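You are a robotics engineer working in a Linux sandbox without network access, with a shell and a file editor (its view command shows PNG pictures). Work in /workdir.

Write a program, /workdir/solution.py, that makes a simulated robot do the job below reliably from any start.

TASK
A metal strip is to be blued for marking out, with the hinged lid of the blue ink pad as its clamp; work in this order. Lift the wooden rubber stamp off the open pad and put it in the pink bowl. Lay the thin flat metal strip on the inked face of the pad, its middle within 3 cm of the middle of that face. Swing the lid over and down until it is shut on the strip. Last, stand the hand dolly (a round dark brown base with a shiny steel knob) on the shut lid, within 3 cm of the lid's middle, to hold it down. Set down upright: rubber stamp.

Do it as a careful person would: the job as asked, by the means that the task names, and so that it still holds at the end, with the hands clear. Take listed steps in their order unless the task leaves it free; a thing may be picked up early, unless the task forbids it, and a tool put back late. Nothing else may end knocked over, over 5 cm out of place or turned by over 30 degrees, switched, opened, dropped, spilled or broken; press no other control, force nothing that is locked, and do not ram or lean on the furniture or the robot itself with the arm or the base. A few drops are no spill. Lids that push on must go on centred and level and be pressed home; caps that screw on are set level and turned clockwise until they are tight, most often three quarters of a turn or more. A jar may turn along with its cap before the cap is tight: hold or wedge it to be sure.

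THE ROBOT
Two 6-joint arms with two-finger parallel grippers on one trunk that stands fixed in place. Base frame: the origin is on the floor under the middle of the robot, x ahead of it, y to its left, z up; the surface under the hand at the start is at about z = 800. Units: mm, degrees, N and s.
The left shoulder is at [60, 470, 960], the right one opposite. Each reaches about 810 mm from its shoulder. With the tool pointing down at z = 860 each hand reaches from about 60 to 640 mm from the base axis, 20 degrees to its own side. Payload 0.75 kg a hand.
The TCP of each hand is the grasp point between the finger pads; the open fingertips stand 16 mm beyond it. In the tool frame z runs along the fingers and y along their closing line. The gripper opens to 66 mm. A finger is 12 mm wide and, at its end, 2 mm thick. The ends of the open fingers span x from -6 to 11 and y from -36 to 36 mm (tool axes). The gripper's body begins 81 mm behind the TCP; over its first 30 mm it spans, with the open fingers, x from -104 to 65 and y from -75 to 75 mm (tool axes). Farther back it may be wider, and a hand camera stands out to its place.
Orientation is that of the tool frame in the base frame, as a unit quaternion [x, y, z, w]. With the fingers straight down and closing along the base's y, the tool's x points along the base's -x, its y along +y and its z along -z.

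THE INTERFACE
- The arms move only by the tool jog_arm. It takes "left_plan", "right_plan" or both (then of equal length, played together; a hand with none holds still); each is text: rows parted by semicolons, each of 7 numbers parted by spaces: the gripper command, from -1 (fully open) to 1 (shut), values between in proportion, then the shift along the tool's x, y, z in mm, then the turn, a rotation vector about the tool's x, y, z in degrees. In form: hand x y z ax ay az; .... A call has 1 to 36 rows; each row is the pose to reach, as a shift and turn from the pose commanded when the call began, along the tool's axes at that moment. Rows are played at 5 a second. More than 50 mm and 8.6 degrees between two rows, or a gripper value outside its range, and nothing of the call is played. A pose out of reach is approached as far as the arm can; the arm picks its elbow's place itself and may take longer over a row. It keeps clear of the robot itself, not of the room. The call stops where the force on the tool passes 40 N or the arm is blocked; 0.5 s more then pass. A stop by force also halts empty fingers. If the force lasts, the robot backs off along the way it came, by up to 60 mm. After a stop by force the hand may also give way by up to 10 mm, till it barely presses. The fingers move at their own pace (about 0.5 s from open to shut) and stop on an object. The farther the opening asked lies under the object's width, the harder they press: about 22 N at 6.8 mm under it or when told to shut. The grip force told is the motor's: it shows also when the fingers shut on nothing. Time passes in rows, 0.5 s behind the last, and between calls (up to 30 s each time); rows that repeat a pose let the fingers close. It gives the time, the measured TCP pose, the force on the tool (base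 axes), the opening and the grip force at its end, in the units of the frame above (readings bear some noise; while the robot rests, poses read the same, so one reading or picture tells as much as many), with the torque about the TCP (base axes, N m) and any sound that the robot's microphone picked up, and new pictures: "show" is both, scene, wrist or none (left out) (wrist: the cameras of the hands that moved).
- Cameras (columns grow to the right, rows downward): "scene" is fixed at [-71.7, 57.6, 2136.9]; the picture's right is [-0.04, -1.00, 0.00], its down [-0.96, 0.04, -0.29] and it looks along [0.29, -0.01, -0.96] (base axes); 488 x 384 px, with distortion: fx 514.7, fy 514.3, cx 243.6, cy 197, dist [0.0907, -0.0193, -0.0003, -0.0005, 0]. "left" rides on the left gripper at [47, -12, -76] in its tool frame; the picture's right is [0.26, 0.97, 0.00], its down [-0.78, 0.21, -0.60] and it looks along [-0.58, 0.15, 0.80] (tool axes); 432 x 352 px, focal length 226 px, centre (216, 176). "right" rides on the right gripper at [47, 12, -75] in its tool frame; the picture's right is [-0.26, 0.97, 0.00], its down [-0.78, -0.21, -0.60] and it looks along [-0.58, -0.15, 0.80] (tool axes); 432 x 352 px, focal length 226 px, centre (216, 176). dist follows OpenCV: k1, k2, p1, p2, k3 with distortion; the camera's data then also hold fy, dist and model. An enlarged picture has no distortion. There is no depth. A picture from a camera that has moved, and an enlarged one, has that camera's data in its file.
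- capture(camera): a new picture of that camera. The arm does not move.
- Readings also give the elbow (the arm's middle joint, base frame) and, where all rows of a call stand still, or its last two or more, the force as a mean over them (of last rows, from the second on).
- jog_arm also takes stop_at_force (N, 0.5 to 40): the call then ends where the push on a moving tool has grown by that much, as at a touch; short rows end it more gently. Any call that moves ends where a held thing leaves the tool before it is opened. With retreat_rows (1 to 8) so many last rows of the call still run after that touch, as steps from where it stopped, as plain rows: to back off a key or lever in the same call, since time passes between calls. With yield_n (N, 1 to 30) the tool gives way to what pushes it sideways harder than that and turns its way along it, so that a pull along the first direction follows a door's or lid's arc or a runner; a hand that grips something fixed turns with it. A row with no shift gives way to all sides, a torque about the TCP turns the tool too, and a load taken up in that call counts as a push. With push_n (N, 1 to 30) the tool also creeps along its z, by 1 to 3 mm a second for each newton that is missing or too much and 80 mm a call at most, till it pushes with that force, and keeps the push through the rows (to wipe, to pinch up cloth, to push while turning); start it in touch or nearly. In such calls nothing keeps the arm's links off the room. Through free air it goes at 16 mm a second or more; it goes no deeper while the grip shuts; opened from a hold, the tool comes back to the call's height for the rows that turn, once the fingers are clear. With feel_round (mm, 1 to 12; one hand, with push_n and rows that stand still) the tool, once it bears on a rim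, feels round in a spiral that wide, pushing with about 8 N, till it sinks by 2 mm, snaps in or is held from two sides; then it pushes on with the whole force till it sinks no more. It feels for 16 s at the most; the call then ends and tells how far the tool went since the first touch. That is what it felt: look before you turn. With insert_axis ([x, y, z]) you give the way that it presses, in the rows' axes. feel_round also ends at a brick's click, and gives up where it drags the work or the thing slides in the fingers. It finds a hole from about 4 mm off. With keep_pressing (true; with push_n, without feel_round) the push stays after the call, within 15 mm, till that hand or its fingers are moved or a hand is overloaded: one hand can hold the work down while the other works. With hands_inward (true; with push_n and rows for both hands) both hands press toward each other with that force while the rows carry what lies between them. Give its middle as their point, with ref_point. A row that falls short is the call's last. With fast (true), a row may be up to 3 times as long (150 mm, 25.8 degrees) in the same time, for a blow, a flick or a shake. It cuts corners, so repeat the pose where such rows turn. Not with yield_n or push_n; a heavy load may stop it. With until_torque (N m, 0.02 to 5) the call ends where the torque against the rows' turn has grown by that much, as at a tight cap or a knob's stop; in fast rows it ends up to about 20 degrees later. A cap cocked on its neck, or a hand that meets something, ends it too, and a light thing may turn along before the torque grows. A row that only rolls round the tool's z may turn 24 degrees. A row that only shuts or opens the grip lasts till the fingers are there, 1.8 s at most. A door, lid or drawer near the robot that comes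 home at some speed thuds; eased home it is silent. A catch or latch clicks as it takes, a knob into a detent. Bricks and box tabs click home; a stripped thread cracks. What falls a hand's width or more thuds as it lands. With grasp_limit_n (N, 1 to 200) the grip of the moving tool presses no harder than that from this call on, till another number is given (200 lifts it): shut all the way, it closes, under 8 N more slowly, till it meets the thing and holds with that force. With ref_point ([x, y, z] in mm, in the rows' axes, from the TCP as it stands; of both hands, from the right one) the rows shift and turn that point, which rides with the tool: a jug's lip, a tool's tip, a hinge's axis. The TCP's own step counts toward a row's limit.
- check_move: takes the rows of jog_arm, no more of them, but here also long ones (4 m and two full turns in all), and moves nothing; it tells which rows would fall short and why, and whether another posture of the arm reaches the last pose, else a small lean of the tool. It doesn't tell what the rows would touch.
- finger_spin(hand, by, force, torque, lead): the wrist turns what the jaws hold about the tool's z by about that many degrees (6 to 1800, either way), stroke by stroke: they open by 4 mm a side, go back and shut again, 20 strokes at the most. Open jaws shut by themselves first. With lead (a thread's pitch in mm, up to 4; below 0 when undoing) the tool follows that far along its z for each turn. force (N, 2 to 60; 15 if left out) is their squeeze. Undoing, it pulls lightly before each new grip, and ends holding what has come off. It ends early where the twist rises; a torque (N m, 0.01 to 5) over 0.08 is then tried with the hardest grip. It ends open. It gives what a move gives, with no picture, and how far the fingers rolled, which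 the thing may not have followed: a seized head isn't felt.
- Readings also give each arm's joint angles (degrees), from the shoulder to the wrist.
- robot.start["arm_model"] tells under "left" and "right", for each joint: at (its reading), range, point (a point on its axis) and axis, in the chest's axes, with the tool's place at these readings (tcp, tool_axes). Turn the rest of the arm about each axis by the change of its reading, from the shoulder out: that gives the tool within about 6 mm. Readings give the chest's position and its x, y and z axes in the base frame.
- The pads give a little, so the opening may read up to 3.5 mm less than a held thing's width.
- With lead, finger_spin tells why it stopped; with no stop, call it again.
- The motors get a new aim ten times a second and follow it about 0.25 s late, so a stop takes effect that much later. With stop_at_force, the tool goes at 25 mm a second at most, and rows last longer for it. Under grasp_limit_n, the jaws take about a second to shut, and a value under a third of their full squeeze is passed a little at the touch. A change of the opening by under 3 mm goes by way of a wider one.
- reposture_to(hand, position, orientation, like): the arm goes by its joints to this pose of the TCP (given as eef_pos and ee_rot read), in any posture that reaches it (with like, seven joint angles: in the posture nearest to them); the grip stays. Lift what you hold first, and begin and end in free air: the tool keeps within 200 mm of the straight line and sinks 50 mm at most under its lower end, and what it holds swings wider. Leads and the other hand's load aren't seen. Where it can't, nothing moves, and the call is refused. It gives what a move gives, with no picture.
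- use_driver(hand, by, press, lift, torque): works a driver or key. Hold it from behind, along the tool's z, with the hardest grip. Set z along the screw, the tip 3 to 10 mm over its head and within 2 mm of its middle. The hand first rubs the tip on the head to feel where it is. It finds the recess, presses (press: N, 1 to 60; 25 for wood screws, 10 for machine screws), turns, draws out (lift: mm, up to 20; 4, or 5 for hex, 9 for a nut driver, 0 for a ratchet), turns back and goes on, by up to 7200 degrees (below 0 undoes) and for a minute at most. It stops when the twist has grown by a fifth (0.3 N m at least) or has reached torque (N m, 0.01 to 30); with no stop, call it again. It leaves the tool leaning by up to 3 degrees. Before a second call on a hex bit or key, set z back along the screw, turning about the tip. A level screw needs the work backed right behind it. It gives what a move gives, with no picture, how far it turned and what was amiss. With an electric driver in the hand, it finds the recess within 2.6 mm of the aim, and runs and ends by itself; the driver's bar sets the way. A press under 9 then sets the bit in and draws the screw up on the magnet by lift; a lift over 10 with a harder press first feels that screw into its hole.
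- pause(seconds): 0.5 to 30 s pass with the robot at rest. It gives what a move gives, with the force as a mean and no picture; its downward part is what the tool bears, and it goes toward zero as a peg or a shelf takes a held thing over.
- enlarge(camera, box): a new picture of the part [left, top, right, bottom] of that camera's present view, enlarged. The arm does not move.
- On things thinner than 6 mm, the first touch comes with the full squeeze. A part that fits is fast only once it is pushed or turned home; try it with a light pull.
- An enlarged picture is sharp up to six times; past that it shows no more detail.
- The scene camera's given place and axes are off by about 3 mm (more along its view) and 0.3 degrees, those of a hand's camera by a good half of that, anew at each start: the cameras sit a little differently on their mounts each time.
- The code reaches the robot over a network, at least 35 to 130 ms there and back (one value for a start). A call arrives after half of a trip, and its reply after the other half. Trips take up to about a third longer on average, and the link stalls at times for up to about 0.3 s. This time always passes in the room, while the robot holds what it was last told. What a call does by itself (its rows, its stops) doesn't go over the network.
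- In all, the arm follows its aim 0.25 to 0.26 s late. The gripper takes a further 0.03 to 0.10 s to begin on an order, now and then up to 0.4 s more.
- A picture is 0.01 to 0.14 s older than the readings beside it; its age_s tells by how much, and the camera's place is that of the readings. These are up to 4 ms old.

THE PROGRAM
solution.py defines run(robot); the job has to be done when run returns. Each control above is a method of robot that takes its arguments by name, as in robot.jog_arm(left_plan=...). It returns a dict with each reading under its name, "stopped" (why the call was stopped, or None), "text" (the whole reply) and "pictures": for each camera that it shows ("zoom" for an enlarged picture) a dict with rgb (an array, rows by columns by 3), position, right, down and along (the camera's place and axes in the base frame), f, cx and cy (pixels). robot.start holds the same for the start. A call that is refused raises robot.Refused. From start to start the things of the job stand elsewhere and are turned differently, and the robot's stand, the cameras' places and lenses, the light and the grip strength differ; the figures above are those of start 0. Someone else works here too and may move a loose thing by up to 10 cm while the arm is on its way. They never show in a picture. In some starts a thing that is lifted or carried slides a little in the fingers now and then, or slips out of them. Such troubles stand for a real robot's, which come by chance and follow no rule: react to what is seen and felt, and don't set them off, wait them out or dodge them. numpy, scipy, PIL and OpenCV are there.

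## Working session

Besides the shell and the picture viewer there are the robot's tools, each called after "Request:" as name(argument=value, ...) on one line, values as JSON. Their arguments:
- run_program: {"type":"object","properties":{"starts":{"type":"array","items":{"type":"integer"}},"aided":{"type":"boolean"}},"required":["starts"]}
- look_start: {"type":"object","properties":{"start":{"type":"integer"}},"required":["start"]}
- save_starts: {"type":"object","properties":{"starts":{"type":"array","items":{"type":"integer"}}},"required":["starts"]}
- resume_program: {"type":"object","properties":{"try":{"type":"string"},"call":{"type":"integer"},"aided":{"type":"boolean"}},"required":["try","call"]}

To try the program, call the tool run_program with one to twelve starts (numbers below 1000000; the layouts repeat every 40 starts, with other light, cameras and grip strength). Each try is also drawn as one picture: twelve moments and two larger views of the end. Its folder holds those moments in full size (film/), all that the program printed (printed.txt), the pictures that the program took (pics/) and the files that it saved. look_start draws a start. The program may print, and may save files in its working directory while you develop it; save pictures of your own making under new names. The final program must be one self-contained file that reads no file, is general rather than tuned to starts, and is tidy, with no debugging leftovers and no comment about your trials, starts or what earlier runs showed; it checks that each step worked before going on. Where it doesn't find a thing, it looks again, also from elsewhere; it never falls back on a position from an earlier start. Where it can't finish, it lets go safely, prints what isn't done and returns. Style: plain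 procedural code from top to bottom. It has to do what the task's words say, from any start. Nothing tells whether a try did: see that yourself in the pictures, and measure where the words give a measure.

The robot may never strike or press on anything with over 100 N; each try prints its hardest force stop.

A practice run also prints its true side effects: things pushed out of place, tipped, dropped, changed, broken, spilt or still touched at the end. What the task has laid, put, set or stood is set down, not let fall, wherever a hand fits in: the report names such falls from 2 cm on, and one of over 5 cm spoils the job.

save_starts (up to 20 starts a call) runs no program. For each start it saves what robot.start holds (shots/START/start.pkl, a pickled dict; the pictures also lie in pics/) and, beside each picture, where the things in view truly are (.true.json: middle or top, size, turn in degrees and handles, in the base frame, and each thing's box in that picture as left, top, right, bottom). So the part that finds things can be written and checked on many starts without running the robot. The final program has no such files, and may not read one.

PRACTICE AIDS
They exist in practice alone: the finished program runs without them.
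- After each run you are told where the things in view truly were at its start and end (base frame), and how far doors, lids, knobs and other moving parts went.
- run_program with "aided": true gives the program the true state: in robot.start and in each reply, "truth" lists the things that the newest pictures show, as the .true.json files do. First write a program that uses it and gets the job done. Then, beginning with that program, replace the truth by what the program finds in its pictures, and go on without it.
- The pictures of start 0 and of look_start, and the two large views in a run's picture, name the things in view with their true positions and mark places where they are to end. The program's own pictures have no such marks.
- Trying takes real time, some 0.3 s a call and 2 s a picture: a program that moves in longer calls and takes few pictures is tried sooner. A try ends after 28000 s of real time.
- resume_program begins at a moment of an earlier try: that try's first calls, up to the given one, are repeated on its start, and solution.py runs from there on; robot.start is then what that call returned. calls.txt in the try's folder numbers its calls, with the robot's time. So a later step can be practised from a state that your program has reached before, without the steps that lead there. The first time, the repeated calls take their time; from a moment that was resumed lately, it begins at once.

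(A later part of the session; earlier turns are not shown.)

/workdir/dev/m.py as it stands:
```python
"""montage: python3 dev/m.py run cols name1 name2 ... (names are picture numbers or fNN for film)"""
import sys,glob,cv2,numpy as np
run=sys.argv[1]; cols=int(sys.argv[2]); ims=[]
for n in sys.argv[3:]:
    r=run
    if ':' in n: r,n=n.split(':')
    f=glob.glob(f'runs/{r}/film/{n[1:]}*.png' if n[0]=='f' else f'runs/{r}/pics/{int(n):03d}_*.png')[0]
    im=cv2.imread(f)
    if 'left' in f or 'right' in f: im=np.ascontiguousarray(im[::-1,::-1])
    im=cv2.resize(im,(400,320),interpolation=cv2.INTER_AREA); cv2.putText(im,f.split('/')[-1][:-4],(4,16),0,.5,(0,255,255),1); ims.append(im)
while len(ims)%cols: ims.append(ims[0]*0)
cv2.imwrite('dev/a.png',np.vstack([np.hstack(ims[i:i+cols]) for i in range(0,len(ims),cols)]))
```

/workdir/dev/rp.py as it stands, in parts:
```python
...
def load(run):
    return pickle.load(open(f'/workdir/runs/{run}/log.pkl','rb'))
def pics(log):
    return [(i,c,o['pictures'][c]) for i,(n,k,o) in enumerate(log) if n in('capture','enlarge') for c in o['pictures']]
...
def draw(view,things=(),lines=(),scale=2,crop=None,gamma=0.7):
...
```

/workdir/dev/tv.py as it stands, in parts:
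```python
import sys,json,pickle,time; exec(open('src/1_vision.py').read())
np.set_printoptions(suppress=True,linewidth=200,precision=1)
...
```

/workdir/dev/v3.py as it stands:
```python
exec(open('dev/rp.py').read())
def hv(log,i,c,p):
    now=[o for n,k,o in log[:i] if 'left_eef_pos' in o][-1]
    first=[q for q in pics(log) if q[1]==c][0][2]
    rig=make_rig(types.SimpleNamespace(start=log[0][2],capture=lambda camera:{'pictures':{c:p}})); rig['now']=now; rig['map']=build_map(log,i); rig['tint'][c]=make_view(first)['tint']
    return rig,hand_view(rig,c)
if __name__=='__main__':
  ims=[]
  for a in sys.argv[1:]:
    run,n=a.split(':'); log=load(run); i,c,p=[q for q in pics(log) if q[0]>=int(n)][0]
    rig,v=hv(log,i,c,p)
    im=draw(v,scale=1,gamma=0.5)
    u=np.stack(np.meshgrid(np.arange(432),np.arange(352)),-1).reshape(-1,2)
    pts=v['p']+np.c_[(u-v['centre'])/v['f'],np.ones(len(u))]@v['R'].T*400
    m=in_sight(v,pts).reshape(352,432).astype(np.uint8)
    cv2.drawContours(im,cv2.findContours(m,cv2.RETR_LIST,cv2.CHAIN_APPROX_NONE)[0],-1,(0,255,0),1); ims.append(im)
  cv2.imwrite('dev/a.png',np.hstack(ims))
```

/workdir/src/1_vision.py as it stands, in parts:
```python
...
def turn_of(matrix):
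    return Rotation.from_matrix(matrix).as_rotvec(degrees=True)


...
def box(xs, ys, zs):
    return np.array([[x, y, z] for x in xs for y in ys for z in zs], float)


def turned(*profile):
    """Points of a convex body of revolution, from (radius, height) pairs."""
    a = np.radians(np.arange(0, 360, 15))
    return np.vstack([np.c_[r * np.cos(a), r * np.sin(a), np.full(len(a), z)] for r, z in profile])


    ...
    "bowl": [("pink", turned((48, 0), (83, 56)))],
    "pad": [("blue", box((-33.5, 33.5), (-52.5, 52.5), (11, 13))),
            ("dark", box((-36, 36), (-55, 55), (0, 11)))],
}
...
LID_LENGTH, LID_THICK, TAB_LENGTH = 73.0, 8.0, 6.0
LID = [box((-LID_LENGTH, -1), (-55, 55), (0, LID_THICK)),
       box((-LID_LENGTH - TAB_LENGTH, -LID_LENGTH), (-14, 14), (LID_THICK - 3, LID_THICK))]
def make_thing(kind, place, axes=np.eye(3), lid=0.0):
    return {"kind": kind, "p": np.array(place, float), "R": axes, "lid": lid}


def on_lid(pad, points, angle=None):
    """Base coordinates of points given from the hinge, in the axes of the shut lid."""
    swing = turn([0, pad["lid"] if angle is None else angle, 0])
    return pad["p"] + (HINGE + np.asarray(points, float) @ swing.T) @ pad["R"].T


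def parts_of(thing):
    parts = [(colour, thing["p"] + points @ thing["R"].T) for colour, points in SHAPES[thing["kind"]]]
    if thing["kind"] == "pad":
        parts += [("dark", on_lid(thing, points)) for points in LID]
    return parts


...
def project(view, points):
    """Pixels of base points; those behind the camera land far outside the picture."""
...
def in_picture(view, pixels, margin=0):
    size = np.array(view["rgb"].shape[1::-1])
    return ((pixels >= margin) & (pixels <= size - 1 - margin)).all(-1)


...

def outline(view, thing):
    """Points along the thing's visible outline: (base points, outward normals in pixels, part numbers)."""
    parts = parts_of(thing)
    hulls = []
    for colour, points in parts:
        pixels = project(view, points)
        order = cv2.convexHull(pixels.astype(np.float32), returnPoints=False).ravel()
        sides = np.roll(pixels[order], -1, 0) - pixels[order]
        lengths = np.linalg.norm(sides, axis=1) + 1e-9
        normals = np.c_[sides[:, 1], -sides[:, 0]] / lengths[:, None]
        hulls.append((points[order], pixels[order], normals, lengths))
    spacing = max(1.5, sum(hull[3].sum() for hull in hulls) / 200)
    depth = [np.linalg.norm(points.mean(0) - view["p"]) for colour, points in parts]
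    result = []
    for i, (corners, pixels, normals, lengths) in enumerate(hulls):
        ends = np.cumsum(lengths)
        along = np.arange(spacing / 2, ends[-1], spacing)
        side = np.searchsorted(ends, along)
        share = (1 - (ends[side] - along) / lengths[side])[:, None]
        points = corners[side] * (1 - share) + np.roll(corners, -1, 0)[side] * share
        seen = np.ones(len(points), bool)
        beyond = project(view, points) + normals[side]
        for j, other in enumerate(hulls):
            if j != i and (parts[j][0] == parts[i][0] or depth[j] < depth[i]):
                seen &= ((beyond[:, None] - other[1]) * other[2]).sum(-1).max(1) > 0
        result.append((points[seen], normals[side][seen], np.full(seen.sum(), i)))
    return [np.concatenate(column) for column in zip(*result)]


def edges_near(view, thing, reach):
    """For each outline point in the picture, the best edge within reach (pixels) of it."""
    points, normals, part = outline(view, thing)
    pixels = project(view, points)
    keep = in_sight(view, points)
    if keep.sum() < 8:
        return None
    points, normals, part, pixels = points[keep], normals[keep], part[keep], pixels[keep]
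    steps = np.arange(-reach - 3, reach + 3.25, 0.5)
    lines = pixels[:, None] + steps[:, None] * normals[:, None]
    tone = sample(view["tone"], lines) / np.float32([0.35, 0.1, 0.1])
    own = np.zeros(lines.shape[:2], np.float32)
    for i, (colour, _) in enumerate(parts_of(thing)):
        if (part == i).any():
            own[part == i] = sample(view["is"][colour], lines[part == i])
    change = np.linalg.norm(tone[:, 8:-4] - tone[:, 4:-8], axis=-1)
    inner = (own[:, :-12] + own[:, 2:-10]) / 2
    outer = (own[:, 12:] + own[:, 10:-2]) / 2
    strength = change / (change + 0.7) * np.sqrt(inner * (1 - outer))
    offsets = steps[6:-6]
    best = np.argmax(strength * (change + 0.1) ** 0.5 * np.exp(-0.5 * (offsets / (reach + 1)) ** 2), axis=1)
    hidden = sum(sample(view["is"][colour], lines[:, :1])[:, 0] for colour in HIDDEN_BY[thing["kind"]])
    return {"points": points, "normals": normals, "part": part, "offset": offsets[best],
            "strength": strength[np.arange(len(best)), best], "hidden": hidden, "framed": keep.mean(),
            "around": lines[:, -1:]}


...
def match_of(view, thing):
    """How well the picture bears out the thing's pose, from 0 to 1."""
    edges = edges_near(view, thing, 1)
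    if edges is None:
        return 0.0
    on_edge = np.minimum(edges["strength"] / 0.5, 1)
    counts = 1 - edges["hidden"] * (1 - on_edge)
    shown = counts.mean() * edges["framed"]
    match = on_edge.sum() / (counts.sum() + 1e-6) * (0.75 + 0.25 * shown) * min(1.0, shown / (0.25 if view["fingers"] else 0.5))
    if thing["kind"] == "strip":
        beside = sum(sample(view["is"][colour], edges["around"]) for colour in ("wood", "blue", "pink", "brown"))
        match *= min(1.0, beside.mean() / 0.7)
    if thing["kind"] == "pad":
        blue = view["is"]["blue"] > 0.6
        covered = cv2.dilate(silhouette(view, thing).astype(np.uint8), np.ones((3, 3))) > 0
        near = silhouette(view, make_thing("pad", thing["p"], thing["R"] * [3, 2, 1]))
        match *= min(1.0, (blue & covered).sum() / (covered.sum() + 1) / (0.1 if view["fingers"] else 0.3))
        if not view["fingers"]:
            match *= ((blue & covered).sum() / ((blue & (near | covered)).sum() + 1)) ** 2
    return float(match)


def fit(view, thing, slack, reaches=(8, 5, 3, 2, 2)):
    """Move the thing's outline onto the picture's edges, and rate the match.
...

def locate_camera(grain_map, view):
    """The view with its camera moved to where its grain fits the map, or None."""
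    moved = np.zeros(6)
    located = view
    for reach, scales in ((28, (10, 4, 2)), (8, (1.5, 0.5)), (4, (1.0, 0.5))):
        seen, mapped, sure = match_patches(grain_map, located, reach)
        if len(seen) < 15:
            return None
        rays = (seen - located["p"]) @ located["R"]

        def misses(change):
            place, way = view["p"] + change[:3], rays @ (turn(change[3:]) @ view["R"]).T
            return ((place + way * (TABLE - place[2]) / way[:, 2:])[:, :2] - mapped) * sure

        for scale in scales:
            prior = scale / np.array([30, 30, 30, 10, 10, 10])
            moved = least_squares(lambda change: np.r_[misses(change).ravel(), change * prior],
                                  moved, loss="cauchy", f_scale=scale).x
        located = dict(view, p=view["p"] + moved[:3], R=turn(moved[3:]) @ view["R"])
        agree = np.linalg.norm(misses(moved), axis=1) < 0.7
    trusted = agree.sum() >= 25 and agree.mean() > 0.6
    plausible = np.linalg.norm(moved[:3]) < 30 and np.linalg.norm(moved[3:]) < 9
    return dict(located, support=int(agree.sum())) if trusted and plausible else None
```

```bash
cd /workdir && ls runs/015_start18/pics runs/016_start2/pics | grep "left.png\|right.png" | tr '\n' ' '; a=($(ls runs/015_start18/pics | grep "left.png" | cut -c1-3 | tail -3)); b=($(ls runs/016_start2/pics | grep "right.png" | cut -c1-3| tail -3)); python3 dev/m.py 015_start18 4 ${a[0]} ${a[1]} 016_start2:${b[0]} 016_start2:${b[1]}
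```

```text
080_left.png 083_left.png 100_left.png 077_right.png 085_right.png 106_right.png 
```

View /workdir/dev/a.png

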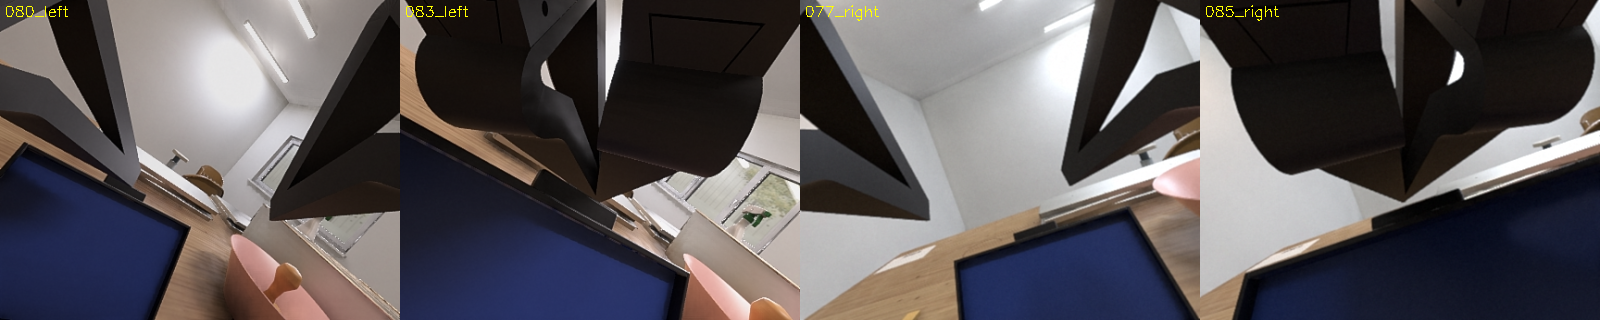

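```bash
cd /workdir && python3 - <<'E'
def rep(a,b):
    global s
    assert s.count(a)==1,(s.count(a),a); s=s.replace(a,b)
s=open('src/1_vision.py').read()
rep('''def turned(*profile):''','''def slab(xs, ys, zs):
    """A box with points all over its top and bottom, so that it keeps its shape when a part is cut off."""
    return box(np.linspace(*xs, 7), np.linspace(*ys, 9), zs)


def turned(*profile):''')
rep('''("blue", box((-33.5, 33.5), (-52.5, 52.5), (11, 13)))''','''("blue", slab((-33.5, 33.5), (-52.5, 52.5), (11, 13)))''')
rep('''("dark", box((-36, 36), (-55, 55), (0, 11)))''','''("dark", slab((-36, 36), (-55, 55), (0, 11)))''')
rep('''LID = [box((-LID_LENGTH, -1)''','''LID = [slab((-LID_LENGTH, -1)''')
a=s.index('def outline('); b=s.index('def edges_near(')
s=s[:a]+'''def outline(view, thing):
    """Points along the thing's outline: base points, outward normals in the picture, and part numbers."""
    hulls = []
    for number, (colour, points) in enumerate(parts_of(thing)):
        depth = np.linalg.norm(points.mean(0) - view["p"])
        points = points[in_picture(view, project(view, points), -600)]
        if len(points) > 3:
            pixels = project(view, points)
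            order = cv2.convexHull(pixels.astype(np.float32), returnPoints=False).ravel()
            sides = np.roll(pixels[order], -1, 0) - pixels[order]
            lengths = np.linalg.norm(sides, axis=1) + 1e-9
            hulls.append({"number": number, "colour": colour, "depth": depth, "corners": points[order],
                          "pixels": pixels[order], "lengths": lengths,
                          "normals": np.c_[sides[:, 1], -sides[:, 0]] / lengths[:, None]})
    spacing = np.clip(sum(hull["lengths"].sum() for hull in hulls) / 200, 1.5, 6)
    result = [(np.zeros((0, 3)), np.zeros((0, 2)), np.zeros(0, int))]
    for hull in hulls:
        ends = np.cumsum(hull["lengths"])
        along = np.arange(spacing / 2, ends[-1], spacing)
        side = np.searchsorted(ends, along)
        share = ((ends[side] - along) / hull["lengths"][side])[:, None]
        points = hull["corners"][side] * share + np.roll(hull["corners"], -1, 0)[side] * (1 - share)
        seen = np.ones(len(points), bool)
        beyond = project(view, points) + hull["normals"][side]
        for other in hulls:
            if other is not hull and (other["colour"] == hull["colour"] or other["depth"] < hull["depth"]):
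                seen &= ((beyond[:, None] - other["pixels"]) * other["normals"]).sum(-1).max(1) > 0
        result.append((points[seen], hull["normals"][side][seen], np.full(seen.sum(), hull["number"])))
    return [np.concatenate(column) for column in zip(*result)]


'''+s[b:]
rep('''"framed": keep.mean(),''','''"framed": keep.sum() / min(len(keep), 200),''')
rep('''    shown = counts.mean() * edges["framed"]''','''    shown = min(1.0, counts.mean() * edges["framed"])''')
rep('''    if thing["kind"] == "pad":
        blue = view''','''    if thing["kind"] == "pad" and not view["fingers"]:
        blue = view''')
rep('''        match *= min(1.0, (blue & covered).sum() / (covered.sum() + 1) / (0.1 if view["fingers"] else 0.3))
        if not view["fingers"]:
            match *= (''','''        match *= min(1.0, (blue & covered).sum() / (covered.sum() + 1) / 0.3)
        match *= (''')
rep('''            prior = scale / np.array([30, 30, 30, 10, 10, 10])''','''            prior = 1 / np.array([6, 6, 6, 2, 2, 2])''')
rep('''np.r_[misses(change).ravel(), change * prior],
                                  moved, loss="cauchy", f_scale=scale).x''','''np.r_[softened(misses(change).ravel(), scale), change * prior],
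                                  moved).x''')
rep('''def locate_camera(''','''def softened(misses, scale):
    """Misses reshaped so that those far over the scale count little in a sum of squares."""
    return np.sign(misses) * scale * np.sqrt(np.log1p((misses / scale) ** 2))


def locate_camera(''')
open('src/1_vision.py','w').write(s)
E
cat > dev/v5.py <<'E'
exec(open('dev/v3.py').read().split("if __name__")[0])
ims=[]
for run,pos,lid,ns in (('015_start18',(558.3,45.2),121,(0,1)),('016_start2',(570.5,-51),121,(0,1))):
    log=load(run); P=[q for q in pics(log) if q[1] in HANDS]
    for n in ns:
        i,c,p=P[n]; rig,v=hv(log,i,c,p)
        pad=make_thing('pad',[*pos,800],np.eye(3),lid)
        f=fit(v,pad,[10,10,10,3,3,3,0],(30,16,8,5,3,2))
        print(on_lid(f,[-79,0,8])-on_lid(pad,[-79,0,8]),turn_of(f['R']),f['match'])
        im=draw(v,[],[(outline(v,pad)[0],(0,0,255)),(outline(v,f)[0],(0,255,0))],1); ims.append(im)
cv2.imwrite('dev/a.png',np.hstack(ims))
E
python3 dev/v5.py
```

```text
  locate left None [0. 0. 0.] [0. 0. 0.]
[ 0.1  4.4 -2.4] [-1.8  2.2  1.8] 0.8166638475305404
  locate left None [0. 0. 0.] [0. 0. 0.]
[0.8 1.  0.5] [-2.3  0.4  1.6] 0.820490834678336
  locate right None [0. 0. 0.] [0. 0. 0.]
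[-1.4  3.3  0.5] [ 2.3 -0.5 -0.5] 0.8338400633358208
  locate right None [0. 0. 0.] [0. 0. 0.]
[ 1.8  2.7 -2.3] [3.4 3.7 1. ] 0.8621559870209412
```

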